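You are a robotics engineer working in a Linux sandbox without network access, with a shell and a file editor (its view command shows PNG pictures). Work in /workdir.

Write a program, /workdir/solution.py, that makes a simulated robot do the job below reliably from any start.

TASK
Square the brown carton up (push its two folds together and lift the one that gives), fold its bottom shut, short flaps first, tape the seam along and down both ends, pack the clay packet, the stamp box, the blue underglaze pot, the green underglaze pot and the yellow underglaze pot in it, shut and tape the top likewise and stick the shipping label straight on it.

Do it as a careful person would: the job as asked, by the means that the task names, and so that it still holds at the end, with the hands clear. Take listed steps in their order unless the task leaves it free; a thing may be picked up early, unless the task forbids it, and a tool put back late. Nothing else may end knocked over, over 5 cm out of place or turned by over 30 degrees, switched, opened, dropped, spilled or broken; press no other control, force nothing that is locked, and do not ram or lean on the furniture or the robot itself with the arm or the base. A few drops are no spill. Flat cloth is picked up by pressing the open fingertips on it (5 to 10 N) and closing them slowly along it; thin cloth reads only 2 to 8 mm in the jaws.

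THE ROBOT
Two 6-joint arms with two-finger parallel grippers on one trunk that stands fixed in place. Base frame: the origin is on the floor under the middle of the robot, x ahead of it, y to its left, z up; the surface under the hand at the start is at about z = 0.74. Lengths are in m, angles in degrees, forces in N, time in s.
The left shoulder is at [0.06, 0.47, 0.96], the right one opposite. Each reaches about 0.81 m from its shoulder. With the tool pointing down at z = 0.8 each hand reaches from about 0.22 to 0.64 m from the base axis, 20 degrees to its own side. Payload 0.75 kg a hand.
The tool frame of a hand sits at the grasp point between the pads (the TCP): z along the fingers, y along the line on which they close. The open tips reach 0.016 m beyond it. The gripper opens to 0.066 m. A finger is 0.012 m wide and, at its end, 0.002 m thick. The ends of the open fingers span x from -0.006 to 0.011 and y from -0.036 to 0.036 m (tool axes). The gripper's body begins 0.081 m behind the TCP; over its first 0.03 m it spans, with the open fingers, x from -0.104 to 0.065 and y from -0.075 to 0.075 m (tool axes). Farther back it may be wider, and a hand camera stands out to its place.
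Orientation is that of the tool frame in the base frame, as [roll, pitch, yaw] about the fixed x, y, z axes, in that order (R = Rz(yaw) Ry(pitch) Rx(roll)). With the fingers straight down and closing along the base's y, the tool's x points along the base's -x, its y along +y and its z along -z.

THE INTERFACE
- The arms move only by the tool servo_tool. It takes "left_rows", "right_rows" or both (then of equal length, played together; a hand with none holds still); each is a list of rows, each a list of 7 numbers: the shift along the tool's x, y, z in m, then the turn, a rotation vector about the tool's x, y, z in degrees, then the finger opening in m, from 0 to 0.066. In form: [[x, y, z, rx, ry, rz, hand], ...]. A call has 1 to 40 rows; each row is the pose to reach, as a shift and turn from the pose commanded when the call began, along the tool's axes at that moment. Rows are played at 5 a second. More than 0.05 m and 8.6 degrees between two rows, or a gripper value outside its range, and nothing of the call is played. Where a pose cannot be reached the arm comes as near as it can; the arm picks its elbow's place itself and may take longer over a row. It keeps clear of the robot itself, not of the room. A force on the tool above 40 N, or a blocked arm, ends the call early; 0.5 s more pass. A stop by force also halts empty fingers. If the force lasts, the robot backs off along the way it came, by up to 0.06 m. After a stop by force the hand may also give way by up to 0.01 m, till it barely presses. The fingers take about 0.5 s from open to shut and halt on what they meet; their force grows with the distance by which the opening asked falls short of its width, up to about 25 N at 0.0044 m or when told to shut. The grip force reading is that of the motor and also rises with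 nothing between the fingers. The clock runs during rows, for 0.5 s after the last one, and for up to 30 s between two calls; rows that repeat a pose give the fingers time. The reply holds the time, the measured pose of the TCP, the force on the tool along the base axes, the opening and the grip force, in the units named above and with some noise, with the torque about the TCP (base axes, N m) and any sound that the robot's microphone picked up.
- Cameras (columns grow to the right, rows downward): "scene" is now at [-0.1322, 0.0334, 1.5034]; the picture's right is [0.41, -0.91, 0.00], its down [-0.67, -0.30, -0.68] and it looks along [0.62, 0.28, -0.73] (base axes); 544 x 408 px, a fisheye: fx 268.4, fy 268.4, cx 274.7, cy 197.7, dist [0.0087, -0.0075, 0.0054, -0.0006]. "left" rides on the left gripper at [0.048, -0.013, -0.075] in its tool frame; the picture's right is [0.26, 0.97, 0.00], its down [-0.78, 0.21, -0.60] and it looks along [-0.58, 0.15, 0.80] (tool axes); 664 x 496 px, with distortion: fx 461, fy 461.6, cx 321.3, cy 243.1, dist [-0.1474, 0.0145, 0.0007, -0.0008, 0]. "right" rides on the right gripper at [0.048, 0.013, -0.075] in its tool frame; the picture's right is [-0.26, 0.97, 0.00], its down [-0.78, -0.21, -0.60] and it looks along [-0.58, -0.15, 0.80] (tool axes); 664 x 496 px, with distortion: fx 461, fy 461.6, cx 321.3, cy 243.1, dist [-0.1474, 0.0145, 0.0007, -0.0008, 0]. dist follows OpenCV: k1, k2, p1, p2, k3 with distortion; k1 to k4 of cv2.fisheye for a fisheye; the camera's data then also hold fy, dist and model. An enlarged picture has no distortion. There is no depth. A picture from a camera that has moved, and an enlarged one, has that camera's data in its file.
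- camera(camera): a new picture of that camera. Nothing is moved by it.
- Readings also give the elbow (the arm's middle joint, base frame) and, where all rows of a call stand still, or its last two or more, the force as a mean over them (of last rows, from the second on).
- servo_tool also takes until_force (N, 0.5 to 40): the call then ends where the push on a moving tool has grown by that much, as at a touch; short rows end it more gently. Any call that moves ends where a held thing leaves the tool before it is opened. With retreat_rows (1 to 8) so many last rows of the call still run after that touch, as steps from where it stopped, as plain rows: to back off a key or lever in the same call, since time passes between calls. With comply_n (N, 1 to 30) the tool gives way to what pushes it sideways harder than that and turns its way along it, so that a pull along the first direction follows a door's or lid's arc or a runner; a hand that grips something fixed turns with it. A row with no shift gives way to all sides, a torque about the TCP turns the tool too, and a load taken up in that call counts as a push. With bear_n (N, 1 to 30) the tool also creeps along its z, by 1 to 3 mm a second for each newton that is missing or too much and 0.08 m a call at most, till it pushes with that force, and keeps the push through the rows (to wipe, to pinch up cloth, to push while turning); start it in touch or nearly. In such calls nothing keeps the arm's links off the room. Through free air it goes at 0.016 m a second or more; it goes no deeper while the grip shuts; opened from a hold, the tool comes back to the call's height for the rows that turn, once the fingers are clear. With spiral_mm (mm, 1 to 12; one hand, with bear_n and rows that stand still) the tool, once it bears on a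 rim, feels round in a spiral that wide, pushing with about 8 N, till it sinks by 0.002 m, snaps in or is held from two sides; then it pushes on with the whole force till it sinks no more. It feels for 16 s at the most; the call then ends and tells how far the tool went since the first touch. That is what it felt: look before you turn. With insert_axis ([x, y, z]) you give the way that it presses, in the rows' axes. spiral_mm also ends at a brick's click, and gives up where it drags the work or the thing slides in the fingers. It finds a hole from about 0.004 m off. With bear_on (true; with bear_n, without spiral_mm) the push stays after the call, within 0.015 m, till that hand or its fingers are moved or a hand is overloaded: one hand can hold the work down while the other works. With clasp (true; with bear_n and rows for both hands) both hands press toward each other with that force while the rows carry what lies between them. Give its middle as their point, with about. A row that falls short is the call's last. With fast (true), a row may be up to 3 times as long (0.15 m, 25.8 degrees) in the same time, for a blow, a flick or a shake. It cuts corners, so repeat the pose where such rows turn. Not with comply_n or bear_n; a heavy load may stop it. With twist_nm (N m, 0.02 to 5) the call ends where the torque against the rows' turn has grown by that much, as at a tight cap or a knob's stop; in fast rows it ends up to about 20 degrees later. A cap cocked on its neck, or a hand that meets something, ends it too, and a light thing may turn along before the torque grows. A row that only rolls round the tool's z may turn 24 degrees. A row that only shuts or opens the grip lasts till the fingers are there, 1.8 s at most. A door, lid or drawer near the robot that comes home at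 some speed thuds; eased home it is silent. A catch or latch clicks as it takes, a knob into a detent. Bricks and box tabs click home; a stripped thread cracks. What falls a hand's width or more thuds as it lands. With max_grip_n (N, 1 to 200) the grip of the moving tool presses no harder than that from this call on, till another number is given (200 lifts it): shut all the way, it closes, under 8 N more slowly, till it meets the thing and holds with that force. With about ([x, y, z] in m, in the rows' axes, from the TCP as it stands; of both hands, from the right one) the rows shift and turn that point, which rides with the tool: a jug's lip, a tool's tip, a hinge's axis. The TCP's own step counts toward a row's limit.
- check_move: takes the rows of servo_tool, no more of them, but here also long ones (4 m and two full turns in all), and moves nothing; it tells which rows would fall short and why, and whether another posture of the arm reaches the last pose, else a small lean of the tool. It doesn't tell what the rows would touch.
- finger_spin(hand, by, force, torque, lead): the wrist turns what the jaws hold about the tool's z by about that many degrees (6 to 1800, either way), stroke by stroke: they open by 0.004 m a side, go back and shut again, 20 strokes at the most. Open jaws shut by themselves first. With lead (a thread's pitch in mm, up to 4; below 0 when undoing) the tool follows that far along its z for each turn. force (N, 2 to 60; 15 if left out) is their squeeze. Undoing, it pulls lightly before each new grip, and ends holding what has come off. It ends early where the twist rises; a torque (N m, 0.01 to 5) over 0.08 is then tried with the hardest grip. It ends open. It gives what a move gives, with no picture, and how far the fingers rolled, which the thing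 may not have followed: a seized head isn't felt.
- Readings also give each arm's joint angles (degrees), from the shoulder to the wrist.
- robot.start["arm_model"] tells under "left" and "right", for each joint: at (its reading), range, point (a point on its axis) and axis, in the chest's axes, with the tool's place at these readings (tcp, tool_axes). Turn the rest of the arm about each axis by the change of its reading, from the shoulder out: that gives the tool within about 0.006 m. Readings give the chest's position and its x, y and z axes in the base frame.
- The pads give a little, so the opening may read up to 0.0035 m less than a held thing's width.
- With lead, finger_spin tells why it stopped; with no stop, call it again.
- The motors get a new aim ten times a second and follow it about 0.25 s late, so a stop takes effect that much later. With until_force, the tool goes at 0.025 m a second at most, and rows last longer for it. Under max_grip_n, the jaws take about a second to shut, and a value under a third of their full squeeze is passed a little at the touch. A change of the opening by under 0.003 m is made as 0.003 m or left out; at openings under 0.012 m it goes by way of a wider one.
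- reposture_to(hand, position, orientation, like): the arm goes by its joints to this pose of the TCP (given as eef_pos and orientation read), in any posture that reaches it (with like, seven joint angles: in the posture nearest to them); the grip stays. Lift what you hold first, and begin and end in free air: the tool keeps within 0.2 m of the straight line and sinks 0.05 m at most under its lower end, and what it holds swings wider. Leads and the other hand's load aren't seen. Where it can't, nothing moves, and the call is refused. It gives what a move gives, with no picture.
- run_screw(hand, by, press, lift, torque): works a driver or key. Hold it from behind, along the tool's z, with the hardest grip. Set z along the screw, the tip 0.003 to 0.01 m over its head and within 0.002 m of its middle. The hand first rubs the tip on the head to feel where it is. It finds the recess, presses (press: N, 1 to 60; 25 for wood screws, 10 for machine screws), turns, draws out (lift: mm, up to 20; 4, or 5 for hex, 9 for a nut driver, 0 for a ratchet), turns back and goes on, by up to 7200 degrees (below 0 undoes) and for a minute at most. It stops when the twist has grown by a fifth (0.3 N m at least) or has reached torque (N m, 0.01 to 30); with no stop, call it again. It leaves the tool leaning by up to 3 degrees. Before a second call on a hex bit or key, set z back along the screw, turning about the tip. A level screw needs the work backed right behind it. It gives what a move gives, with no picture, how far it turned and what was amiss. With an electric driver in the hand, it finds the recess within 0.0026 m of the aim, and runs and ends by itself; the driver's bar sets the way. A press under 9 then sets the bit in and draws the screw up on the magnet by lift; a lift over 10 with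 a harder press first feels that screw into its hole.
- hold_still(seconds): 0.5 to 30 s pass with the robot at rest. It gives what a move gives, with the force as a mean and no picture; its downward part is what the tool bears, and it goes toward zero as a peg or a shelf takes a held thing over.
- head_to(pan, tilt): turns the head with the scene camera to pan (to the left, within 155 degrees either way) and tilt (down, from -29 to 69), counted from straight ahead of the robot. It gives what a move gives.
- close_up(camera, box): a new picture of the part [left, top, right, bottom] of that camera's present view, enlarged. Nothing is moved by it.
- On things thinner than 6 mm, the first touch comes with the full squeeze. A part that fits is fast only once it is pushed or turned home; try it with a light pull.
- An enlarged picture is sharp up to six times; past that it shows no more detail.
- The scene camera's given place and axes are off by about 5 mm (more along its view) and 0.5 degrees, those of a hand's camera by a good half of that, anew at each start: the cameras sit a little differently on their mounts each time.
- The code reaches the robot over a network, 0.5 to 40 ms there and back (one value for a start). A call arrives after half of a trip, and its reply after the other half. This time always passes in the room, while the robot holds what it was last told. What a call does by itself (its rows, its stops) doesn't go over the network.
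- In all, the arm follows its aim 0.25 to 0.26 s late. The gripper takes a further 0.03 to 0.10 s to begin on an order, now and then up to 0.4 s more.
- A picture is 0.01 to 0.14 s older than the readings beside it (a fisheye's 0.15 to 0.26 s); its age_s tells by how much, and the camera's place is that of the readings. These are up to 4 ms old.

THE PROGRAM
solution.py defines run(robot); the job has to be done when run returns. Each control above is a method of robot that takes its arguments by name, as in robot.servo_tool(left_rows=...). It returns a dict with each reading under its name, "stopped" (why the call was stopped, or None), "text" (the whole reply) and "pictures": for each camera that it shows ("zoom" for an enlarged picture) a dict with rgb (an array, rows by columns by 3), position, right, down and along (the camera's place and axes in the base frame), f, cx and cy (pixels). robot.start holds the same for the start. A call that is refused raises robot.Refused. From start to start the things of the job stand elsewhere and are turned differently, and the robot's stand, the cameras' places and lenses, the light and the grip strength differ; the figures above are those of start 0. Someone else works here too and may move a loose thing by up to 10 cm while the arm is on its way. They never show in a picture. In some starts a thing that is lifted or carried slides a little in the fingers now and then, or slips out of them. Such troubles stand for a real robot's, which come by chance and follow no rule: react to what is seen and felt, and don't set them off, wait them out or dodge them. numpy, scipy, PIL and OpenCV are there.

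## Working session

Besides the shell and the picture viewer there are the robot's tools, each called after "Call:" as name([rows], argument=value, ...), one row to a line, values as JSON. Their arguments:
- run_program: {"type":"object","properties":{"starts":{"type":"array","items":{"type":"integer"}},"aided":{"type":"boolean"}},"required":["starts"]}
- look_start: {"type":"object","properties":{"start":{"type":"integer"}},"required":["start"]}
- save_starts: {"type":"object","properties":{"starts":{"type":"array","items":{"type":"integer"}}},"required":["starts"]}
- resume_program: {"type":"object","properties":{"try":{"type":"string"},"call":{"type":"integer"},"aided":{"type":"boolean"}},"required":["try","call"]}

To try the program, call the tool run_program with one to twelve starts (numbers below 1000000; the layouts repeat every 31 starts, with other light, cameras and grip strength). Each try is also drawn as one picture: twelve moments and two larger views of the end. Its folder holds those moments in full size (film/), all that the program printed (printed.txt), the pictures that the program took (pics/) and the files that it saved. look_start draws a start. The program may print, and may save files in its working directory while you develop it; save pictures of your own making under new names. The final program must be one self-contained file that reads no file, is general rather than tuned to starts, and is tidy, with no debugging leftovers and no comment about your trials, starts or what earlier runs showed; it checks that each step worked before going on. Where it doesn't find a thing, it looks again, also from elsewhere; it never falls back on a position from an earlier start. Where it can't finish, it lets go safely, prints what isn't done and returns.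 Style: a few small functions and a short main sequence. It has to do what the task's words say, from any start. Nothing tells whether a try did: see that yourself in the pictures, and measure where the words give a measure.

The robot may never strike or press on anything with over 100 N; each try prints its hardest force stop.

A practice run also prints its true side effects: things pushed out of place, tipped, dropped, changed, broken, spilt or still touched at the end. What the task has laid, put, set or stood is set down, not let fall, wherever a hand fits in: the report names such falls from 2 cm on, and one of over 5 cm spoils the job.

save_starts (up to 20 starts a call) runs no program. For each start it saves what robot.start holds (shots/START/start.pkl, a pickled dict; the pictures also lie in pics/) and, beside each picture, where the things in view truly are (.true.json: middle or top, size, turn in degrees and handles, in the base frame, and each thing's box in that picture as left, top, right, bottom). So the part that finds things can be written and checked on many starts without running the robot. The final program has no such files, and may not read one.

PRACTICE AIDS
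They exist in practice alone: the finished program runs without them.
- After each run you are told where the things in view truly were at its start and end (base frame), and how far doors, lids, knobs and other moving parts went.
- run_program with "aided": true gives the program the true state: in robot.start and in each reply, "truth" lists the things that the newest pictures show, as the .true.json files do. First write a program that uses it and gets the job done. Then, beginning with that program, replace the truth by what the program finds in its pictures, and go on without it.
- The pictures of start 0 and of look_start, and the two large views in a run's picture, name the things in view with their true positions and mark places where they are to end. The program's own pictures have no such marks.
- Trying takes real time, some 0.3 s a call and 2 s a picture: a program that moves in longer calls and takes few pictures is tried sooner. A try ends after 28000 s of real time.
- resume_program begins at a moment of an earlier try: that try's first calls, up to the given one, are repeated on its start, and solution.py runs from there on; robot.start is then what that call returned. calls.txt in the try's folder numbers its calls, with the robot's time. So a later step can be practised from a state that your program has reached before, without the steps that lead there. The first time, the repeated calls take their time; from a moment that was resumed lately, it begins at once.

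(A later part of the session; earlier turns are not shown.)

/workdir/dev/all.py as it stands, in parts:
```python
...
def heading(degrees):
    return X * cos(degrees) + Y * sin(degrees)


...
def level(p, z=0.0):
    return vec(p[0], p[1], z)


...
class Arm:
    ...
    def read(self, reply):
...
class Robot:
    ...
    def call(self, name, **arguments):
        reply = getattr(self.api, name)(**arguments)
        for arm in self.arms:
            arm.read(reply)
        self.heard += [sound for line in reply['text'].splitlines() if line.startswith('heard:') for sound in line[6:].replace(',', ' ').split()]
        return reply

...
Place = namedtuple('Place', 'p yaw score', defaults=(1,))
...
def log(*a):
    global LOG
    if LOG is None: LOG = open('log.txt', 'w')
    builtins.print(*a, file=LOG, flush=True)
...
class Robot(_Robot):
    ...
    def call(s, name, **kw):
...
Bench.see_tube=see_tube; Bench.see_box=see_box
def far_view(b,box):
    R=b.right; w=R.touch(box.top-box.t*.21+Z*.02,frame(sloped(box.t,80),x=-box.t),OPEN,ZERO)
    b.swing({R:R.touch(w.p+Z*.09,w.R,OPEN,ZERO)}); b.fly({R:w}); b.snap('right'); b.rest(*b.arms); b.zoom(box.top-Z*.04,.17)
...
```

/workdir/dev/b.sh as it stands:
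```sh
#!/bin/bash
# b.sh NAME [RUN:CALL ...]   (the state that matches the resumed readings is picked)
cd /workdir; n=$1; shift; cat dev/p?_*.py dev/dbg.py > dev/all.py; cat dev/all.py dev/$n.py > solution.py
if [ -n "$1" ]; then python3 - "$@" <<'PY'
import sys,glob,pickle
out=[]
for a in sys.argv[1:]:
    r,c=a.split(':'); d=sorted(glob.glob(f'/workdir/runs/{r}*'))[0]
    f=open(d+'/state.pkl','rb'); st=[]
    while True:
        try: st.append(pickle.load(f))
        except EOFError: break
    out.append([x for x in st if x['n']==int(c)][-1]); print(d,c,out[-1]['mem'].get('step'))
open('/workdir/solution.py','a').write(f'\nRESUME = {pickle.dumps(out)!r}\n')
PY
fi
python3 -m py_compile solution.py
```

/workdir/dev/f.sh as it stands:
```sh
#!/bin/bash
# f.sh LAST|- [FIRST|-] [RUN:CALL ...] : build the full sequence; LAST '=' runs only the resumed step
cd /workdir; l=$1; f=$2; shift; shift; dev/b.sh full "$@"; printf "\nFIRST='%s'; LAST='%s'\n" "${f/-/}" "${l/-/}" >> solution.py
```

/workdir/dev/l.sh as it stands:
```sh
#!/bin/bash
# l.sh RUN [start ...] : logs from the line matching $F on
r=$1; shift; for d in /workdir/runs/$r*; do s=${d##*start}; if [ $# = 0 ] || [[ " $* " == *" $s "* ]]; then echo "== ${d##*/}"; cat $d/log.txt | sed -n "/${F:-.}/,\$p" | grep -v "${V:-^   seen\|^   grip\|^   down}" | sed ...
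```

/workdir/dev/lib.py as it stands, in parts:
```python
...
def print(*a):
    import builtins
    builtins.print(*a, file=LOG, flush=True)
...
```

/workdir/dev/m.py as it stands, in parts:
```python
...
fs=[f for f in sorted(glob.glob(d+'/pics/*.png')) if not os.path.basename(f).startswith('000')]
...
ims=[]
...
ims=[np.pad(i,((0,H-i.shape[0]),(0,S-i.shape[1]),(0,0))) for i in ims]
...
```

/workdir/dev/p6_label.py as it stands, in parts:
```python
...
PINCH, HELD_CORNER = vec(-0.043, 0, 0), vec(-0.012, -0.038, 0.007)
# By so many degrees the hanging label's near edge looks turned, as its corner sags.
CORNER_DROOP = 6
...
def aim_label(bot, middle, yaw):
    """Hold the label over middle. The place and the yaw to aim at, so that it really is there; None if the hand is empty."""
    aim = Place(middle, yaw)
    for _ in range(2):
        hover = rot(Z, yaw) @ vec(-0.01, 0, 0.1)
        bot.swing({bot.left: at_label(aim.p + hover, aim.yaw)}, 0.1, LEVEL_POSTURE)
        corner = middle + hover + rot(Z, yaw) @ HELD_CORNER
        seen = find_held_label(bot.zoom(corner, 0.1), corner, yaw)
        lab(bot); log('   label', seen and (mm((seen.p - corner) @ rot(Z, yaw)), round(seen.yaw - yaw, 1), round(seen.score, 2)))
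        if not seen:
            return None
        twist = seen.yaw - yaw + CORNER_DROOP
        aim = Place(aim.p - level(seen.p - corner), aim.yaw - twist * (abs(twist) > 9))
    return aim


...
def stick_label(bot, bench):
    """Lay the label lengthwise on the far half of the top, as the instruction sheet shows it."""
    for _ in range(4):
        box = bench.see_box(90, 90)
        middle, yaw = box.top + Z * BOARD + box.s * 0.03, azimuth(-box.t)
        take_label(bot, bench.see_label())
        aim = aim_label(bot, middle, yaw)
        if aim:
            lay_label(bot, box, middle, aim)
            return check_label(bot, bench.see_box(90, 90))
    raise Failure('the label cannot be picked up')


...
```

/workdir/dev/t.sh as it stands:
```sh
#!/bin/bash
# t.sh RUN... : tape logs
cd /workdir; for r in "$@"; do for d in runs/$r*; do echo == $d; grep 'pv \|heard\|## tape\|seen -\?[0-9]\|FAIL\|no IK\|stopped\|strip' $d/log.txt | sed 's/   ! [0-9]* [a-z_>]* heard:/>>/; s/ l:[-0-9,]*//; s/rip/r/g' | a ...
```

```bash
cd /workdir; dev/t.sh 104; F="## label" V="score" dev/l.sh 104 | cut -c1-140; python3 dev/m.py 104 5 300 $(ls runs/104*/pics | grep zoom.png | tail -10 | head -1 | cut -d_ -f1)-999 zoom
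```

```text
== runs/104_start22

## tape
393 seen -103,-4,66 held 9,0,-10 -1,4,-1
395 seen -106,5,50 held 8,2,-9 0,5,-1
-155,40 115 pv 6 0 true -161,-3,32 be 114 ln 1 f 4,-5,-4
-150,-42 134 pv 6 0 true -153,-1,-53 be 133 ln 1 f 5,-4,-2
-126,-42 134 pv 6 0 true -127,-1,-57 be 134 ln 1 f -6,6,-7 >> r
-125,-32 134,9 pv 6 -7 true -126,1,-51 be 128 ln 0 f -12,6,-6 >> r
-125,2 130,8 pv 5 -8 true -125,-2,-20 be 124 ln 0 f -7,2,-8
-125,8 124,1 pv 7 -3 true -126,6,-11 be 121 ln 2 f -5,6,-6
-120,34 116 pv 8 -1 true -127,6,19 be 115 ln 3 f -4,6,-4
-92,28 108 pv 9 -1 true -98,8,16 be 107 ln 4 f -3,6,-5 >> r
-92,12 103,1,9 pv 6 4 true -93,3,13 be 106 ln 3 f -4,4,8
406 seen -96,6,12 miss 0,6,-4 >> r, r
-55,12 94,1,9 pv 5 5 true -49,-8,12 be 98 ln 1 f -3,4,5
408 seen -48,-5,12 miss 0,3,-3 >> r
-15,12 84,1,9 pv 4 6 true 3,-6,12 be 89 ln 1 f -1,4,6
410 seen 2,-5,12 miss 0,0,-2 >> r, r
25,12 74,1,9 pv 2 3 true 37,-5,11 be 76 ln 0 f -2,-3,9
413 seen 36,-4,12 miss 0,-4,-6 >> r
60,12 67,1,9 pv 1 3 true 71,-4,11 be 69 ln 0 f -2,-2,8
415 seen 67,-3,12 miss 4,-6,-9 >> r
85,12 63,1,9 pv 1 2 true 90,-3,11 be 64 ln -1 f -3,-3,8
417 seen 87,-3,12 miss 5,-10,-10 >> r
102,12 61,1,8 pv 1 2 true 105,0,12 be 62 ln -1 f -3,-3,6
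108,14 60,0,1 pv 1 3 true 105,-4,12 be 61 ln -2 f -3,-5,-4
118,24 50 pv 1 3 true 114,-2,21 be 51 ln -1 f -5,-4,-5
124,22 30 pv 1 3 true 114,-1,19 be 31 ln 0 f -6,-5,-4
137,10 28 pv 1 3 true 128,0,7 be 29 ln 0 f -6,-4,-3
137,-14 24 pv 1 2 true 125,-1,-15 be 25 ln -1 f -5,-4,-4
126,-16 23 pv 2 3 true 122,0,-25 be 25 ln 1 f 9,4,-7 >> r
126,-20 23,-6 pv 1 7 true 121,-3,-32 be 28 ln 0 f 14,5,-7 >> r
126,-45 23,-6 pv 1 8 true 121,-3,-52 be 29 ln 0 f 6,0,-1 >> snap, r, snap
126,-45 45,-5 pv 0 10 true 124,-9,-59 be 51 ln -3 f 10,4,-6
126,-45 60,-4 pv 1 10 true 130,-3,-48 be 66 ln -2 f 7,5,-2
170,-40 60 pv 7 7 true 179,15,-47 be 65 ln 4 f -4,-5,-4
170,70 75 pv 7 6 true 180,18,66 be 80 ln 4 f 1,0,-7
   str ['r'] False ['r', 'r'] 0.008
   str ok True
== 104_start22
## label 442
443 box 393,-103,851 136 skew 1 err 0,2 -1,-1 93,93,87,94 bt=90 rt=94
   L ('615,181,823', -79.0, 0, [0.815, 0.83], 'tool', '22,21,28') tip 574,175,822 e 4,1,5 w 4
   L ('572,177,933', -80.0, 40, [0.897, 0.969], 'tool', '26,-8,32') tip 541,172,961 e 1,4,-4 w 0
   L ('421,-98,911', -135.0, 44, [0.871, 0.95], 'tool', '21,-20,40') tip 408,-72,951 e 2,2,-4 w 0
   label ('-16,-8,-221', (-3.4), (0.83))
   L ('438,-104,914', -136.0, 41, [0.876, 0.952], 'tool', '22,-19,40') tip 425,-77,953 e 2,2,-1 w 0
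   label ('-9,-11,-221', (-5.8), (0.83))
   L ('434,-93,864', -136.0, 2, [0.854, 0.873], 'tool', '16,12,37') tip 415,-56,873 e 4,-4,10 w 2
   L ('433,-91,857', -136.0, 1, [0.854, 0.86], 'tool', '90,-46,120') tip 366,-9,973 e 2,-1,-1 w 141
470 box 392,-102,851 137 skew 1 err 0,1 0,-1 93,87,89,88 bt=90 rt=94
   L ('433,-91,855', -136.0, 0, [0.854, 0.855], 'tool', '-133,-557,221') tip 299,470,1066 e -1,0,2 w 659
   stuck -20,38 -2.3 0.78
/workdir/runs/104_start22 10
```

View /workdir/tmp/m.png

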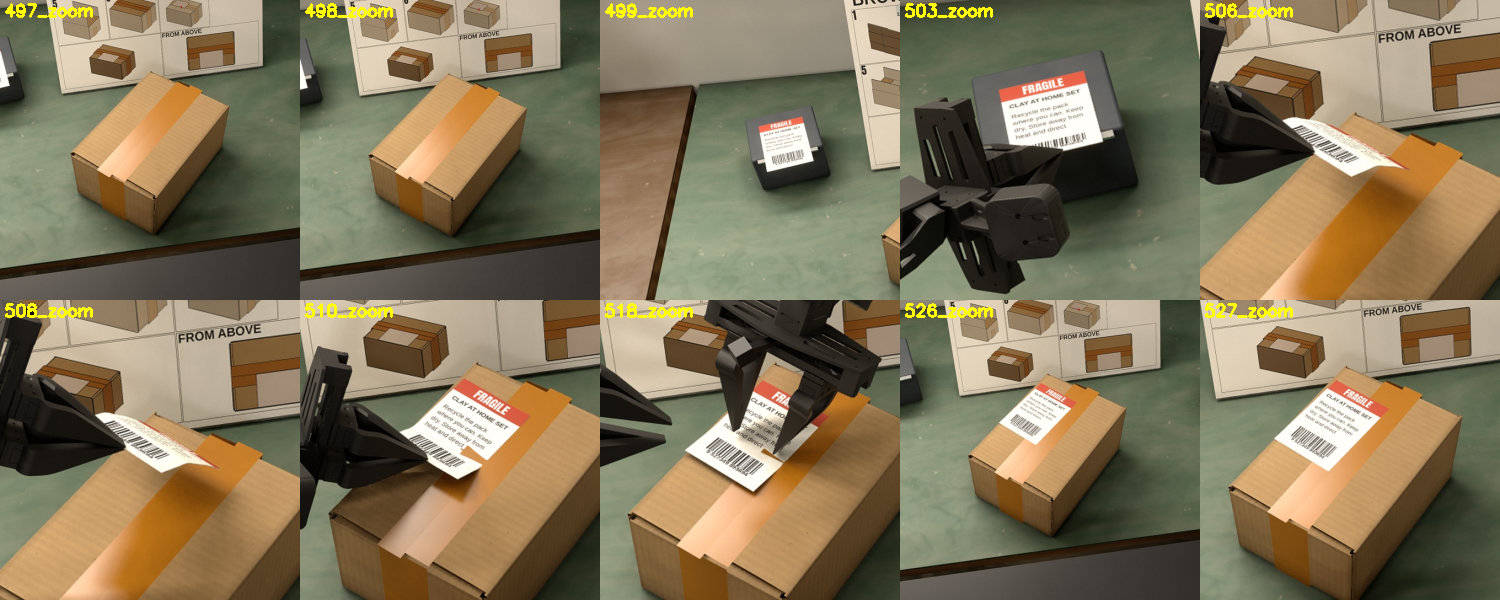

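```bash
cd /workdir; python3 - <<'E'
def sub(f,a,b,c=1):
    s=open(f).read(); assert s.count(a)>=1,(f,a); open(f,'w').write(s.replace(a,b))
sub('dev/p6_label.py',"        corner = middle + hover","        bot.call('hold_still', seconds=1)\n        corner = middle + hover")
sub('dev/p6_label.py',"        twist = seen.yaw - yaw + CORNER_DROOP\n        aim = Place(aim.p - level(seen.p - corner),","        across, twist = heading(yaw + 90), seen.yaw - yaw + CORNER_DROOP\n        aim = Place(aim.p - across * (across @ (seen.p - corner)),")
sub('dev/p6_label.py',"box.s * 0.03","box.s * LABEL_OFFSET")
sub('dev/p6_label.py',"# By so many","# How far beside the seam its middle belongs.\nLABEL_OFFSET = 0.028\n# By so many")
sub('dev/p4_tape.py',"    far_view(bot, box)\n","") if 'far_view' in open('dev/p4_tape.py').read() else 0
E
cat > dev/s.py <<'E'
#!/usr/bin/env python3
# s.py RUN... : one compact line per start
import sys,glob,re
for r in sys.argv[1:]:
  for d in sorted(glob.glob(f'/workdir/runs/{r}*')):
    out=[]; n={}
    for l in open(d+'/log.txt'):
        l=l.strip().replace('np.float64','')
        if l.startswith('##'): out.append('#'+':'.join(l.split()[1:]))
        elif l.startswith('!') and 'heard' not in l:
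            m=re.match(r'! (\d+) (\S+) stopped in row (\d+) \((\w)\w+ \w+\): (.{0,26})',l)
            out.append('!'+(f"{m[1]} {'>'.join(m[2].split('>')[-2:])} {m[4]} {m[5]}" if m else l[2:60])+';')
        elif l.startswith('!') and re.search('thud|crack|tear|clat|bang',l): out.append('!'+re.sub(r' \S+ heard:','',l[2:])[:40]+';')
        elif l.startswith('strip'): out.append('['+re.sub(r"[\[\]' ]+",' ',l[6:]).replace('rip','r').strip()+']')
        elif l.startswith(('stuck','FAIL','off','again')): out.append(re.sub(r" q[-0-9,]*|[(')]",'',l)[:170]+';')
        elif l.startswith('clasp'): out.append('('+l.split()[1]+')')
        elif re.match(r'\d+ box',l): out.append('b')
        elif re.match(r'\d+ tube',l): out.append('t'+l.split()[3].split(',')[1])
        elif re.match(r'\d+ flat',l): out.append('f')
        elif l.startswith('gun ') and 'score' not in l: out.append('g')
    print(d.split('/')[-1],re.sub(r'(?<=\bb) (?=b\b)|(?<=b) (?=b\b)','',' '.join(out)), open(d+'/printed.txt').read()[-200:].strip())
E
chmod +x dev/s.py; dev/s.py 104; dev/f.sh - -
```

```text
104_start22 #tape g [r False r , r 0.008] [ok True] b #label:442 bb stuck -20,38 -2.3 0.78; 
```

Call:
run_program(starts=[2,7,12,21,0], aided=true)

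```text
start 2: the program ran to its end; ended at 758 s after 373 calls; force stops 2, the hardest at 50 N; side effects: none; picture: runs/105_start2/film.png
truly, at the start (base frame, m): brown carton middle [0.48, -0.156, 0.742], turned -82.0 degrees; clay packet middle [0.501, 0.221, 0.759], turned 177.0 degrees; brown carton inside top [0.431, -0.163, 0.818], turned -82.0 degrees; stamp box middle [0.509, 0.056, 0.756], turned -89.0 degrees; blue underglaze pot middle [0.349, 0.126, 0.763], turned -142.0 degrees; green underglaze pot middle [0.418, 0.014, 0.763], turned -58.0 degrees; yellow underglaze pot middle [0.426, 0.182, 0.763], turned 85.0 degrees; shipping label middle [0.616, 0.2, 0.815], turned -93.0 degrees; brown carton left bottom flap middle [0.387, -0.134, 0.748], turned to 0.0 degrees (shut 90.0, open 0.0); brown carton front bottom flap middle [0.388, -0.169, 0.742], turned to 0.0 degrees (shut 90.0, open 0.0); brown carton back bottom flap middle [0.408, -0.317, 0.751], turned to 0.0 degrees (shut 90.0, open 0.0); brown carton left wall middle [0.476, -0.121, 0.748], turned to 2.0 degrees (shut 90.0, open 0.0); brown carton back wall middle [0.501, -0.304, 0.751], turned to 178.0 degrees (shut 90.0, open 0.0); brown carton left top flap middle [0.565, -0.109, 0.748], turned to 0.0 degrees (shut 90.0, open 0.0); brown carton front top flap middle [0.573, -0.143, 0.742], turned to 0.0 degrees (shut 90.0, open 0.0); brown carton back top flap middle [0.594, -0.292, 0.751], turned to 0.0 degrees (shut 90.0, open 0.0)
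truly, at the end (base frame, m): brown carton middle [0.467, -0.637, 0.871], turned -88.0 degrees; clay packet middle [0.423, 0.538, 0.784], turned -93.0 degrees; brown carton inside top [0.544, -0.634, 0.92], turned -88.0 degrees; stamp box middle [0.423, 0.456, 0.756], turned -92.0 degrees; blue underglaze pot middle [0.278, 0.54, 0.763], turned -141.0 degrees; green underglaze pot middle [0.28, 0.452, 0.763], turned -57.0 degrees; yellow underglaze pot middle [0.337, 0.54, 0.763], turned 86.0 degrees; shipping label middle [0.616, 0.2, 0.815], turned -93.0 degrees; brown carton left bottom flap middle [0.54, -0.563, 0.919], turned to 95.3 degrees (shut 90.0, open 0.0); brown carton front bottom flap middle [0.505, -0.635, 0.926], turned to 90.5 degrees (shut 90.0, open 0.0); brown carton left wall middle [0.54, -0.525, 0.871], turned to 87.7 degrees (shut 90.0, open 0.0); red tape gun middle [0.571, -0.566, 0.957], turned 2.0 degrees; brown carton back bottom flap middle [0.583, -0.638, 0.926], turned to 90.5 degrees (shut 90.0, open 0.0); middle mould piece middle [0.495, 0.562, 0.779], turned -91.0 degrees; brown carton front top flap middle [0.471, -0.636, 0.778], turned to 6.8 degrees (shut 90.0, open 0.0); brown carton left top flap middle [0.539, -0.524, 0.781], turned to -1.3 degrees (shut 90.0, open 0.0)
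truly, parts that move: brown carton left bottom flap turns from 90 (shut) to 0 (open) degrees: 0 at the start, -1.4 to 156.9 on the way, 95.3 at the end; brown carton front bottom flap turns from 90 (shut) to 0 (open) degrees: 0 at the start, -29.2 to 90.6 on the way, 90.5 at the end; brown carton back bottom flap turns from 90 (shut) to 0 (open) degrees: 0 at the start, -35.8 to 90.5 on the way, 90.5 at the end; brown carton left wall turns from 90 (shut) to 0 (open) degrees: 2 at the start, 2 to 135 on the way, 87.7 at the end; brown carton back wall turns from 90 (shut) to 0 (open) degrees: 178 at the start, 45 to 178 on the way, 92.3 at the end; brown carton left top flap turns from 90 (shut) to 0 (open) degrees: 0 at the start, -1.4 to 0 on the way, -1.3 at the end; brown carton front top flap turns from 90 (shut) to 0 (open) degrees: 0 at the start, -2.6 to 20 on the way, 6.8 at the end; brown carton back top flap turns from 90 (shut) to 0 (open) degrees: 0 at the start, -20 to 4.9 on the way, -20 at the end

start 7: the program ran to its end; ended at 779 s after 377 calls; force stops 1, the hardest at 40 N; side effects: none; picture: runs/105_start7/film.png
truly, at the start (base frame, m): brown carton middle [0.389, -0.075, 0.742], turned -76.0 degrees; clay packet middle [0.453, 0.282, 0.759], turned 64.0 degrees; brown carton inside top [0.341, -0.086, 0.818], turned -76.0 degrees; stamp box middle [0.468, 0.152, 0.756], turned 127.0 degrees; blue underglaze pot middle [0.366, 0.25, 0.763], turned 90.0 degrees; green underglaze pot middle [0.338, 0.158, 0.763], turned 139.0 degrees; yellow underglaze pot middle [0.325, 0.318, 0.763], turned -26.0 degrees; shipping label middle [0.59, 0.271, 0.815], turned -68.0 degrees; brown carton left bottom flap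 middle [0.294, -0.061, 0.748], turned to 0.0 degrees (shut 90.0, open 0.0); brown carton left wall middle [0.381, -0.04, 0.748], turned to 2.0 degrees (shut 90.0, open 0.0); brown carton front bottom flap middle [0.298, -0.097, 0.742], turned to 0.0 degrees (shut 90.0, open 0.0); brown carton left top flap middle [0.468, -0.019, 0.748], turned to 0.0 degrees (shut 90.0, open 0.0); brown carton back wall middle [0.424, -0.22, 0.751], turned to 178.0 degrees (shut 90.0, open 0.0); brown carton back bottom flap middle [0.333, -0.242, 0.751], turned to 0.0 degrees (shut 90.0, open 0.0); brown carton front top flap middle [0.48, -0.053, 0.742], turned to 0.0 degrees (shut 90.0, open 0.0); brown carton back top flap middle [0.515, -0.198, 0.751], turned to 0.0 degrees (shut 90.0, open 0.0)
truly, at the end (base frame, m): brown carton middle [0.442, -0.016, 0.797], turned -53.0 degrees; clay packet middle [0.336, 0.006, 0.766], turned 129.0 degrees; brown carton inside top [0.38, -0.062, 0.748], turned -53.0 degrees; stamp box middle [0.433, -0.114, 0.763], turned 129.0 degrees; blue underglaze pot middle [0.363, -0.099, 0.767], turned -50.0 degrees; green underglaze pot middle [0.372, -0.049, 0.768], turned 175.0 degrees; yellow underglaze pot middle [0.421, -0.043, 0.766], turned 12.0 degrees; shipping label middle [0.59, 0.271, 0.815], turned -68.0 degrees; brown carton left top flap middle [0.31, 0.031, 0.887], turned to -11.3 degrees (shut 90.0, open 0.0); brown carton right top flap middle [0.454, -0.16, 0.887], turned to -11.6 degrees (shut 90.0, open 0.0); brown carton back top flap middle [0.316, -0.118, 0.891], turned to -12.5 degrees (shut 90.0, open 0.0); brown carton front top flap middle [0.47, 0.005, 0.869], turned to -65.9 degrees (shut 90.0, open 0.0); brown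 carton left wall middle [0.315, 0.025, 0.798], turned to 87.5 degrees (shut 90.0, open 0.0); brown carton right wall middle [0.449, -0.154, 0.798], turned to 87.5 degrees (shut 90.0, open 0.0); brown carton back wall middle [0.323, -0.113, 0.798], turned to 92.5 degrees (shut 90.0, open 0.0); brown carton left bottom flap middle [0.339, -0.005, 0.746], turned to 89.7 degrees (shut 90.0, open 0.0)
truly, parts that move: brown carton left bottom flap turns from 90 (shut) to 0 (open) degrees: 0 at the start, -2.6 to 155.5 on the way, 89.7 at the end; brown carton left wall turns from 90 (shut) to 0 (open) degrees: 2 at the start, 2 to 135 on the way, 87.5 at the end; brown carton front bottom flap turns from 90 (shut) to 0 (open) degrees: 0 at the start, -31.5 to 90.5 on the way, 89.9 at the end; brown carton left top flap turns from 90 (shut) to 0 (open) degrees: 0 at the start, -83.2 to 2.9 on the way, -11.3 at the end; brown carton back wall turns from 90 (shut) to 0 (open) degrees: 178 at the start, 45 to 178 on the way, 92.5 at the end; brown carton back bottom flap turns from 90 (shut) to 0 (open) degrees: 0 at the start, -31 to 90.5 on the way, 89.9 at the end; brown carton front top flap turns from 90 (shut) to 0 (open) degrees: 0 at the start, -115 to 1.8 on the way, -65.9 at the end; brown carton back top flap turns from 90 (shut) to 0 (open) degrees: 0 at the start, -30.1 to 2.9 on the way, -12.5 at the end

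start 12: the program ran to its end; ended at 211 s after 118 calls; force stops 0; side effects: none; picture: runs/105_start12/film.png
truly, at the start (base frame, m): brown carton middle [0.484, -0.243, 0.742], turned -64.0 degrees; clay packet middle [0.481, 0.167, 0.759], turned 13.0 degrees; brown carton inside top [0.439, -0.265, 0.818], turned -64.0 degrees; stamp box middle [0.433, 0.038, 0.756], turned 73.0 degrees; blue underglaze pot middle [0.4, 0.151, 0.763], turned 177.0 degrees; green underglaze pot middle [0.613, 0.151, 0.763], turned 28.0 degrees; yellow underglaze pot middle [0.489, -0.061, 0.763], turned -2.0 degrees; shipping label middle [0.582, 0.003, 0.815], turned -91.0 degrees; brown carton left bottom flap middle [0.388, -0.251, 0.748], turned to 0.0 degrees (shut 90.0, open 0.0); brown carton front bottom flap middle [0.4, -0.284, 0.742], turned to 0.0 degrees (shut 90.0, open 0.0); brown carton left wall middle [0.469, -0.211, 0.748], turned to 2.0 degrees (shut 90.0, open 0.0); brown carton back bottom flap middle [0.465, -0.419, 0.751], turned to 0.0 degrees (shut 90.0, open 0.0); brown carton back wall middle [0.549, -0.378, 0.751], turned to 178.0 degrees (shut 90.0, open 0.0); brown carton left top flap middle [0.55, -0.172, 0.748], turned to 0.0 degrees (shut 90.0, open 0.0); brown carton front top flap middle [0.568, -0.202, 0.742], turned to 0.0 degrees (shut 90.0, open 0.0); label feeder middle [0.608, 0.002, 0.777], turned -91.0 degrees
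truly, at the end (base frame, m): brown carton middle [0.315, -0.092, 0.742], turned -31.0 degrees; clay packet middle [0.361, 0.541, 0.759], turned 96.0 degrees; brown carton inside top [0.29, -0.134, 0.818], turned -31.0 degrees; stamp box middle [0.458, 0.542, 0.756], turned 96.0 degrees; blue underglaze pot middle [0.273, 0.541, 0.763], turned 177.0 degrees; green underglaze pot middle [0.441, 0.365, 0.763], turned 30.0 degrees; yellow underglaze pot middle [0.277, 0.453, 0.763], turned -1.0 degrees; shipping label middle [0.582, 0.003, 0.815], turned -91.0 degrees; brown carton back wall middle [0.445, -0.168, 0.751], turned to 178.0 degrees (shut 90.0, open 0.0); brown carton left wall middle [0.285, -0.074, 0.748], turned to 2.0 degrees (shut 90.0, open 0.0); brown carton back bottom flap middle [0.397, -0.249, 0.751], turned to 0.0 degrees (shut 90.0, open 0.0); brown carton front bottom flap middle [0.268, -0.173, 0.742], turned to 0.1 degrees (shut 90.0, open 0.0); brown carton back top flap middle [0.492, -0.087, 0.751], turned to 0.0 degrees (shut 90.0, open 0.0); brown carton front top flap middle [0.363, -0.011, 0.742], turned to 0.2 degrees (shut 90.0, open 0.0); brown carton left bottom flap middle [0.239, -0.151, 0.748], turned to 0.0 degrees (shut 90.0, open 0.0); brown carton left top flap middle [0.331, 0.004, 0.748], turned to 0.0 degrees (shut 90.0, open 0.0)
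truly, parts that move: brown carton left bottom flap turns from 90 (shut) to 0 (open) degrees: 0 at the start, 0 to 0 on the way, 0 at the end; brown carton front bottom flap turns from 90 (shut) to 0 (open) degrees: 0 at the start, 0 to 0.1 on the way, 0.1 at the end; brown carton left wall turns from 90 (shut) to 0 (open) degrees: 2 at the start, 2 to 2 on the way, 2 at the end; brown carton back bottom flap turns from 90 (shut) to 0 (open) degrees: 0 at the start, 0 to 0 on the way, 0 at the end; brown carton back wall turns from 90 (shut) to 0 (open) degrees: 178 at the start, 178 to 178 on the way, 178 at the end; brown carton left top flap turns from 90 (shut) to 0 (open) degrees: 0 at the start, 0 to 0 on the way, 0 at the end; brown carton front top flap turns from 90 (shut) to 0 (open) degrees: 0 at the start, 0 to 0.2 on the way, 0.2 at the end; brown carton back top flap turns from 90 (shut) to 0 (open) degrees: 0 at the start, 0 to 0 on the way, 0 at the end

start 21: the program ran to its end; ended at 450 s after 187 calls; force stops 1, the hardest at 40 N; side effects: carton front bottom is still touched; picture: runs/105_start21/film.png
truly, at the start (base frame, m): brown carton middle [0.469, -0.26, 0.742], turned -88.0 degrees; clay packet middle [0.362, 0.066, 0.759], turned 47.0 degrees; brown carton inside top [0.419, -0.262, 0.818], turned -88.0 degrees; stamp box middle [0.623, -0.131, 0.756], turned 47.0 degrees; blue underglaze pot middle [0.469, -0.029, 0.763], turned -80.0 degrees; green underglaze pot middle [0.464, 0.092, 0.763], turned -90.0 degrees; yellow underglaze pot middle [0.319, -0.051, 0.763], turned 22.0 degrees; shipping label middle [0.553, 0.03, 0.815], turned -86.0 degrees; brown carton back wall middle [0.474,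 -0.41, 0.751], turned to 178.0 degrees (shut 90.0, open 0.0); brown carton back bottom flap middle [0.381, -0.414, 0.751], turned to 0.0 degrees (shut 90.0, open 0.0); brown carton back top flap middle [0.568, -0.407, 0.751], turned to 0.0 degrees (shut 90.0, open 0.0); brown carton left wall middle [0.467, -0.225, 0.748], turned to 2.0 degrees (shut 90.0, open 0.0); brown carton front bottom flap middle [0.375, -0.264, 0.742], turned to 0.0 degrees (shut 90.0, open 0.0); brown carton left bottom flap middle [0.377, -0.229, 0.748], turned to 0.0 degrees (shut 90.0, open 0.0); brown carton front top flap middle [0.562, -0.257, 0.742], turned to 0.0 degrees (shut 90.0, open 0.0); brown carton left top flap middle [0.557, -0.222, 0.748], turned to 0.0 degrees (shut 90.0, open 0.0)
truly, at the end (base frame, m): brown carton middle [0.288, -0.051, 0.789], turned -86.0 degrees; clay packet middle [0.274, 0.543, 0.759], turned 94.0 degrees; brown carton inside top [0.271, -0.052, 0.878], turned -86.0 degrees; stamp box middle [0.274, 0.359, 0.756], turned 94.0 degrees; blue underglaze pot middle [0.354, 0.454, 0.763], turned -153.0 degrees; green underglaze pot middle [0.352, 0.541, 0.763], turned -89.0 degrees; yellow underglaze pot middle [0.274, 0.45, 0.763], turned 23.0 degrees; shipping label middle [0.553, 0.03, 0.815], turned -86.0 degrees; brown carton back bottom flap middle [0.262, -0.076, 0.967], turned to -3.7 degrees (shut 90.0, open 0.0); brown carton back wall middle [0.347, -0.069, 0.929], turned to 98.7 degrees (shut 90.0, open 0.0); brown carton left bottom flap middle [0.226, 0.045, 0.894], turned to 0.1 degrees (shut 90.0, open 0.0); brown carton back top flap middle [0.434, -0.063, 0.895], turned to -3.4 degrees (shut 90.0, open 0.0); brown carton left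 wall middle [0.309, 0.051, 0.859], turned to 81.3 degrees (shut 90.0, open 0.0); brown carton right bottom flap middle [0.243, -0.178, 0.893], turned to -0.4 degrees (shut 90.0, open 0.0); brown carton right top flap middle [0.408, -0.166, 0.824], turned to 0.1 degrees (shut 90.0, open 0.0); brown carton right wall middle [0.326, -0.172, 0.859], turned to 81.3 degrees (shut 90.0, open 0.0)
truly, parts that move: brown carton back wall turns from 90 (shut) to 0 (open) degrees: 178 at the start, 45 to 178 on the way, 98.7 at the end; brown carton back bottom flap turns from 90 (shut) to 0 (open) degrees: 0 at the start, -52.8 to 6.4 on the way, -3.7 at the end; brown carton back top flap turns from 90 (shut) to 0 (open) degrees: 0 at the start, -14.8 to 0 on the way, -3.4 at the end; brown carton left wall turns from 90 (shut) to 0 (open) degrees: 2 at the start, 2 to 135 on the way, 81.3 at the end; brown carton front bottom flap turns from 90 (shut) to 0 (open) degrees: 0 at the start, -1.1 to 7.1 on the way, 2.3 at the end; brown carton left bottom flap turns from 90 (shut) to 0 (open) degrees: 0 at the start, 0 to 0.1 on the way, 0.1 at the end; brown carton front top flap turns from 90 (shut) to 0 (open) degrees: 0 at the start, 0 to 0.1 on the way, 0.1 at the end; brown carton left top flap turns from 90 (shut) to 0 (open) degrees: 0 at the start, 0 to 1.3 on the way, 1.2 at the end

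start 0: the program ran to its end; ended at 803 s after 375 calls; force stops 0; side effects: clay packet was let fall 2 cm into its place; stamp box was let fall 3 cm into its place; picture: runs/105_start0/film.png
truly, at the start (base frame, m): brown carton middle [0.505, -0.124, 0.742], turned -101.0 degrees; clay packet middle [0.501, 0.228, 0.759], turned 25.0 degrees; brown carton inside top [0.457, -0.115, 0.818], turned -101.0 degrees; stamp box middle [0.595, 0.136, 0.756], turned 179.0 degrees; blue underglaze pot middle [0.381, 0.132, 0.763], turned 164.0 degrees; green underglaze pot middle [0.59, 0.282, 0.763], turned 2.0 degrees; yellow underglaze pot middle [0.491, 0.107, 0.763], turned -40.0 degrees; shipping label middle [0.692, 0.205, 0.815], turned -115.0 degrees; brown carton left bottom flap middle [0.424, -0.073, 0.748], turned to 0.0 degrees (shut 90.0, open 0.0); brown carton front bottom flap middle [0.413, -0.107, 0.742], turned to 0.0 degrees (shut 90.0, open 0.0); brown carton back bottom flap middle [0.386, -0.254, 0.751], turned to 0.0 degrees (shut 90.0, open 0.0); brown carton left wall middle [0.512, -0.09, 0.748], turned to 2.0 degrees (shut 90.0, open 0.0); brown carton back wall middle [0.478, -0.272, 0.751], turned to 178.0 degrees (shut 90.0, open 0.0); label feeder middle [0.716, 0.194, 0.777], turned -115.0 degrees; middle mould piece middle [0.6, 0.529, 0.779], turned -85.0 degrees; brown carton left top flap middle [0.6, -0.106, 0.748], turned to 0.0 degrees (shut 90.0, open 0.0)
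truly, at the end (base frame, m): brown carton middle [0.529, -0.054, 0.853], turned -159.0 degrees; brown carton inside top [0.44, -0.035, 0.857], turned -159.0 degrees; green underglaze pot middle [0.432, -0.065, 0.764], turned 22.0 degrees; shipping label middle [0.693, 0.204, 0.815], turned -114.0 degrees; brown carton back top flap middle [0.406, -0.199, 0.854], turned to -19.6 degrees (shut 90.0, open 0.0); middle mould piece middle [0.535, 0.614, 0.779], turned -98.0 degrees; middle mould piece middle [0.6, 0.529, 0.779], turned -85.0 degrees; brown carton left top flap middle [0.488, -0.15, 0.996], turned to -52.7 degrees (shut 90.0, open 0.0); red wedge middle [0.525, 0.736, 0.797], turned -90.0 degrees; red tape gun middle [0.609, -0.519, 0.769], turned 10.0 degrees; brown carton back wall middle [0.386, -0.108, 0.854], turned to 92.6 degrees (shut 90.0, open 0.0)
truly, parts that move: brown carton left bottom flap turns from 90 (shut) to 0 (open) degrees: 0 at the start, -4.7 to 151.4 on the way, 89.7 at the end; brown carton front bottom flap turns from 90 (shut) to 0 (open) degrees: 0 at the start, -29.3 to 90.4 on the way, 89.9 at the end; brown carton back bottom flap turns from 90 (shut) to 0 (open) degrees: 0 at the start, -33.7 to 90.4 on the way, 89.9 at the end; brown carton left wall turns from 90 (shut) to 0 (open) degrees: 2 at the start, 2 to 135 on the way, 87.4 at the end; brown carton back wall turns from 90 (shut) to 0 (open) degrees: 178 at the start, 45 to 178 on the way, 92.6 at the end; brown carton left top flap turns from 90 (shut) to 0 (open) degrees: 0 at the start, -85.2 to 0 on the way, -52.7 at the end; brown carton front top flap turns from 90 (shut) to 0 (open) degrees: 0 at the start, -29.4 to 1.5 on the way, -11.6 at the end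; brown carton right bottom flap turns from 90 (shut) to 0 (open) degrees: -0 at the start, -0.7 to 156.9 on the way, 89.7 at the end
```

```bash
cd /workdir; dev/s.py 105
```

```text
105_start0 #clear:8 !30 shift>set_down l the force on the tool chan; off L p597,136,784 e5,0,13 r-1,0,1 f-19,12,12 w64 |; #open:78 f f f t37 t91 #stand:118 #bring:125 bb #spread:134 b #short:140 b #long:148 bb g [r False r , r 0.009] b #flip:235 b (-0.003) #flare:244 bb #pack:272 bbbb !no IK 320 left 20 503,64,808 d 0.603 pack_all>pack; !no IK 321 left 0 503,64,801 d 0.603 pack_all>pack>set_down; !321 pack>set_down l the force on the tool chan; b !337 pack>set_down l the force on the tool chan; !338 pack>set_down l the force on the tool chan; !339 pack>set_down l the force on the tool chan; b !jump 357 right 0 49,23,111,158,6,-82 50,23,110,-7,-5,85; #back:357 !jump 358 right 0 46,7,122,-81,-4,156 46,4,119,35,7,40; b !jump 364 right 1 49,23,110,153,5,-78 50,23,106,9,4,65; FAILURE the carton is not to be seen [main, 1900, <lambda>, 1893, bring_to, 1057, see_box, 1880, see_box, 812, find, 323]; 
105_start12 #clear:8 #open:83 f f f f f FAILURE the flat carton cannot be slid into place [main, 1900, open_carton, 966, bring_flat_in, 889]; 
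105_start2 #clear:8 !30 shift>set_down l the force on the tool chan; !42 shift>set_down l the force on the tool chan; !43 shift>set_down l the force on the tool chan; !44 shift>set_down l the force on the tool chan; !68 shift>set_down l the force on the tool chan; #open:70 f f f t34 t92 #stand:110 #bring:117 bb #spread:126 bb #short:139 b #long:147 bb g [r False snap , r , r 0.006] bb g [r True r , r 0.018] bb g !no IK 342 right 1 421,95,1129 d 0.604 seal>tape>roll_tape>; !no IK 344 right 0 410,113,1130 d 0.615 seal>tape>roll_tape; !no IK 345 right 0 398,131,1130 d 0.627 seal>tape>roll_tape; !no IK 346 right 0 393,137,1137 d 0.633 seal>tape>roll_tape; !no IK 347 right 0 384,145,1139 d 0.635 seal>tape>roll_tape; !no IK 350 right 0 381,150,1133 d 0.636 seal>tape>roll_tape; !no IK 351 right 0 377,156,1119 d 0.634 seal>tape>roll_tape; !no IK 352 right 0 380,151,1102 d 0.624 seal>tape>roll_tape; !no IK 353 right 0 387,141,1099 d 0.615 seal>tape>roll_tape; !no IK 354 right 0 390,135,1089 d 0.607 seal>tape>roll_tape; !no IK 355 right 0 391,138,1073 d 0.606 seal>tape>roll_tape; !no IK 356 right 0 391,141,1073 d 0.611 seal>tape>roll_tape; !no IK 357 right 0 382,156,1074 d 0.622 seal>tape>roll_tape; !no IK 358 right 0 364,186,1096 d 0.653 seal>tape>roll_tape; [r False 0.009] !no IK 360 right 0 367,155,1185 d 0.671 seal>tape>put_gun_b; !362 tape>put_gun_back r the force on the tool pass; !363 tape>put_gun_back r the force on the tool pass; FAILURE the carton is not to be seen [main, 1900, seal, 1456, see_box, 1880, see_box, 812, find, 323]; 
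105_start21 #clear:8 !42 shift>set_down l the force on the tool chan; !no IK 61 right 3 626,-123,771 d 0.594 clear_the_table>shif; !no IK 62 right 0 626,-123,771 d 0.594 clear_the_table>shif; #open:83 f f f f !111 open_carton>lift_fold r the force on the tool pass; t2 f f t37 t92 #stand:149 #bring:156 bbbb FAILURE the carton cannot be moved into place [main, 1900, <lambda>, 1891, bring_to, 1063]; 
105_start7 #clear:7 #open:67 f f !81 open_carton>lift_fold r the force on the tool pass; t33 t91 #stand:100 #bring:107 bb #spread:116 b #short:122 b #long:130 bb g [r False r 0.004] b #flip:215 b (0.004) #flare:224 bb #pack:252 bbbbb !316 pack>set_down l the force on the tool chan; !317 pack>set_down l the force on the tool chan; !318 pack>set_down l the force on the tool chan; b #back:336 !jump 337 right 0 53,-8,141,117,9,-46 53,-13,139,67,9,4; b !jump 344 right 14 50,21,93,171,-53,-149 48,21,93,-7,52,27; bbbb FAILURE the carton cannot be moved into place [main, 1900, <lambda>, 1893, bring_to, 1063]; 
```

```bash
cd /workdir; grep -v "pv \|score\|heard\|  T \|^ *[lr]:" runs/105_start2/log.txt | sed -n '/## long/,$p' | grep "box\|strip\|gun\|seen [-0-9]*,[-0-9]*,[-0-9]* held" | cut -c1-120; dev/t.sh 105_start2 | grep -B3 -A1 "snap" | head -24; cat > dev/fm.py <<'E'
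#!/usr/bin/env python3
# fm.py size RUN_START:idx,idx ... : film frames
import sys,glob,cv2,numpy as np
S=int(sys.argv[1]); ims=[]
for a in sys.argv[2:]:
    r,ix=a.split(':'); fs=sorted(glob.glob(f'/workdir/runs/{r}/film/*.png'))
    for i in ix.split(','):
        im=cv2.imread(fs[int(i)]); h,w=im.shape[:2]; im=cv2.resize(im[int(h*.12):int(h*.75),int(w*.2):int(w*.85)],(S,S*3//4),interpolation=cv2.INTER_CUBIC); cv2.putText(im,r[-7:]+' '+fs[int(i)][-12:-4],(4,16),0,.5,(0,255,255),2); ims.append(im)
c=max(1,1600//S)
while len(ims)>c and len(ims)%c: ims.append(ims[0]*0)
cv2.imwrite('/workdir/tmp/m.png',np.vstack([np.hstack(ims[i:i+c]) for i in range(0,len(ims),c)]))
E
python3 dev/m.py 105_start2 5 320 225-345 zoom; ls runs/105_start2/pics | grep zoom.png | tail -42 | cut -d_ -f1 | tr '\n' ' '
```

```text
170 box 385,-87,927 134 skew -1 err 3,1 0,1 53,88,91,86 bb=52 fb=90 ft=4 lb=96 rb=98
176 box 383,-84,927 134 skew -2 err 1,3 0,0 93,95,93,94 bb=90 fb=90 lb=97 rb=98
   gun 561,-580,769 10 -79,-15,0 0
188 seen -95,-9,43 held -11,2,-12 1,1,1
190 seen -106,21,49 held -13,6,-5 1,3,1
   strip ['rip'] False ['snap', 'rip', 'rip'] 0.006
238 box 387,-90,927 134 skew -3 err 1,2 -1,0 94,95,90,91 fb=90 rb=98
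242 box 387,-92,927 134 skew -3 err 1,2 -1,-1 94,95,90,94 bb=90 fb=90 lb=96 rb=98
   gun 571,-575,769 10 -79,-15,0 0
254 seen -94,-10,52 held -9,2,-10 1,-1,0
256 seen -102,16,49 held -12,11,-5 0,1,0
   strip ['rip'] True ['rip', 'rip'] 0.018
304 box 478,50,927 121 skew -2 err -2,3 -1,0 91,89,70,87 lb=94
308 box 480,48,927 122 skew -3 err -2,2 0,0 90,91,84,87 bb=90 fb=90 lb=94 rb=97
   gun 581,-571,769 10 -98,-18,0 0
319 seen -92,-6,50 held -6,1,-12 0,2,0
321 seen -105,16,50 held -8,8,-7 -1,4,0
   strip ['rip'] False [] 0.009
   ! no IK 360 right 0 367,155,1185 d 0.671 seal>tape>put_gun_back>fly
   ! 362 seal>tape>put_gun_back stopped in row 6 (right hand): the force on the tool passed its limit at 45 N (the readi
   ! 363 seal>tape>put_gun_back stopped in row 7 (right hand): the force on the tool passed its limit at 50 N (the readi
FAILURE the carton is not to be seen [('main', 1900), ('seal', 1456), ('see_box', 1880), ('see_box', 812), ('find', 323)
124,22 30 pv 7 1 true 123,-11,14 be 31 ln 8 f -8,-5,-6
137,10 28 pv 8 1 true 133,-9,3 be 29 ln 9 f -8,-5,-6
137,-14 24 pv 8 1 true 134,-8,-22 be 26 ln 9 f -4,-2,-3
126,-16 23 pv 8 1 true 125,-8,-31 be 24 ln 9 f 11,6,-5 >> snap, r
126,-20 23,-6 pv 7 4 true 122,-12,-34 be 26 ln 7 f 12,4,-5 >> r
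126,-45 23,-6 pv 6 5 true 120,-13,-54 be 26 ln 7 f 6,0,-2 >> snap
126,-45 45,-5 pv 6 7 true 121,-15,-62 be 50 ln 5 f 10,5,-5
126,-45 60,-4 pv 4 8 true 132,-19,-54 be 66 ln 4 f 9,5,-1
170,-40 60 pv 4 8 true 187,-26,-54 be 67 ln 3 f -5,-5,-5
170,70 75 pv 7 5 true 174,-13,55 be 79 ln 5 f 1,1,-7
   str ['r'] False ['snap', 'r', 'r'] 0.006
254 seen -94,-10,52 held -9,2,-10 1,-1,0
--
-120,34 116 pv 5 -2 true -131,18,19 be 114 ln 5 f -1,1,-7
-92,28 108 pv 7 -1 true -99,24,16 be 107 ln 7 f -5,7,-2
-92,12 103,1,9 pv 5 3 true -98,20,11 be 105 ln 6 f -4,5,10
267 seen -94,23,12 miss -1,13,-4 >> snap, r
-55,12 94,1,9 pv 7 3 true -52,6,12 be 96 ln 7 f -2,5,5
--
137,-14 24 pv 8 0 true 135,-10,-9 be 24 ln 11 f -1,0,-1
126,-16 23 pv 9 1 true 127,-10,-20 be 23 ln 11 f 8,4,-4 >> r
126,-20 23,-6 pv 8 5 true 126,-12,-27 be 25 ln 11 f 12,4,-5 >> r
126,-45 23,-6 pv 7 6 true 126,-16,-49 be 27 ln 9 f 5,0,-2 >> snap
126,-45 45,-5 pv 6 9 true 126,-16,-59 be 50 ln 8 f 11,5,-4
/workdir/runs/105_start2 20
150 158 165 173 179 183 206 213 214 226 228 240 242 244 247 250 252 280 284 285 297 299 311 313 315 318 320 323 350 354 355 366 368 380 382 384 387 389 391 416 420 423 
```

```bash
cd /workdir; dev/t.sh 105_start2 | sed -n '/254 seen/,/319 seen/p' | tail -30; sed -n '/strip.*True/,+6p' runs/105_start2/log.txt | cut -c1-150;  python3 dev/m.py 105_start2 5 320 284-285 311-355 zoom
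```

```text
-125,8 124,1 pv 4 -3 true -127,17,-10 be 122 ln 3 f -5,7,-4
-120,34 116 pv 5 -2 true -131,18,19 be 114 ln 5 f -1,1,-7
-92,28 108 pv 7 -1 true -99,24,16 be 107 ln 7 f -5,7,-2
-92,12 103,1,9 pv 5 3 true -98,20,11 be 105 ln 6 f -4,5,10
267 seen -94,23,12 miss -1,13,-4 >> snap, r
-55,12 94,1,9 pv 7 3 true -52,6,12 be 96 ln 7 f -2,5,5
269 seen -50,8,12 miss -1,16,-1 >> r, r
-15,12 84,1,9 pv 7 4 true -4,1,11 be 87 ln 8 f -1,-1,1
271 seen -2,3,12 miss -1,18,2 >> r, r
25,12 74,1,9 pv 8 1 true 28,4,11 be 74 ln 9 f -3,-3,4
274 seen 30,5,12 miss -1,22,5 >> r
60,12 67,1,9 pv 8 1 true 64,0,11 be 66 ln 10 f -3,-4,4
276 seen 63,1,12 miss 0,26,7
85,12 63,1,9 pv 8 0 true 98,-6,10 be 63 ln 11 f -4,-3,4
278 seen 95,-7,12 miss 8,23,8 >> r
102,12 61,1,8 pv 8 0 true 105,-6,10 be 61 ln 10 f -3,-3,3
108,14 60,0,1 pv 8 0 true 100,-7,12 be 59 ln 10 f -4,-6,-6
118,24 50 pv 9 1 true 114,-9,24 be 50 ln 11 f -5,-5,-6
124,22 30 pv 8 1 true 121,-12,22 be 30 ln 10 f -8,-6,-6
137,10 28 pv 8 1 true 134,-11,12 be 28 ln 11 f -9,-5,-4
137,-14 24 pv 8 0 true 135,-10,-9 be 24 ln 11 f -1,0,-1
126,-16 23 pv 9 1 true 127,-10,-20 be 23 ln 11 f 8,4,-4 >> r
126,-20 23,-6 pv 8 5 true 126,-12,-27 be 25 ln 11 f 12,4,-5 >> r
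126,-45 23,-6 pv 7 6 true 126,-16,-49 be 27 ln 9 f 5,0,-2 >> snap
126,-45 45,-5 pv 6 9 true 126,-16,-59 be 50 ln 8 f 11,5,-4
126,-45 60,-4 pv 4 9 true 135,-22,-50 be 66 ln 6 f 9,5,0
170,-40 60 pv 4 9 true 189,-26,-52 be 68 ln 6 f -5,-4,-6
170,70 75 pv 4 9 true 192,-26,59 be 82 ln 5 f 0,1,-7
   str ['r'] True ['r', 'r'] 0.018
319 seen -92,-6,50 held -6,1,-12 0,2,0
   strip ['rip'] True ['rip', 'rip'] 0.018
   score 0.101 91,89,70,87
304 box 478,50,927 121 skew -2 err -2,3 -1,0 91,89,70,87 lb=94
   score 0.106 90,91,84,87
308 box 480,48,927 122 skew -3 err -2,2 0,0 90,91,84,87 bb=90 fb=90 lb=94 rb=97
   gun 581,-571,769 10 -98,-18,0 0
   gun score 0.73
/workdir/runs/105_start2 15
```

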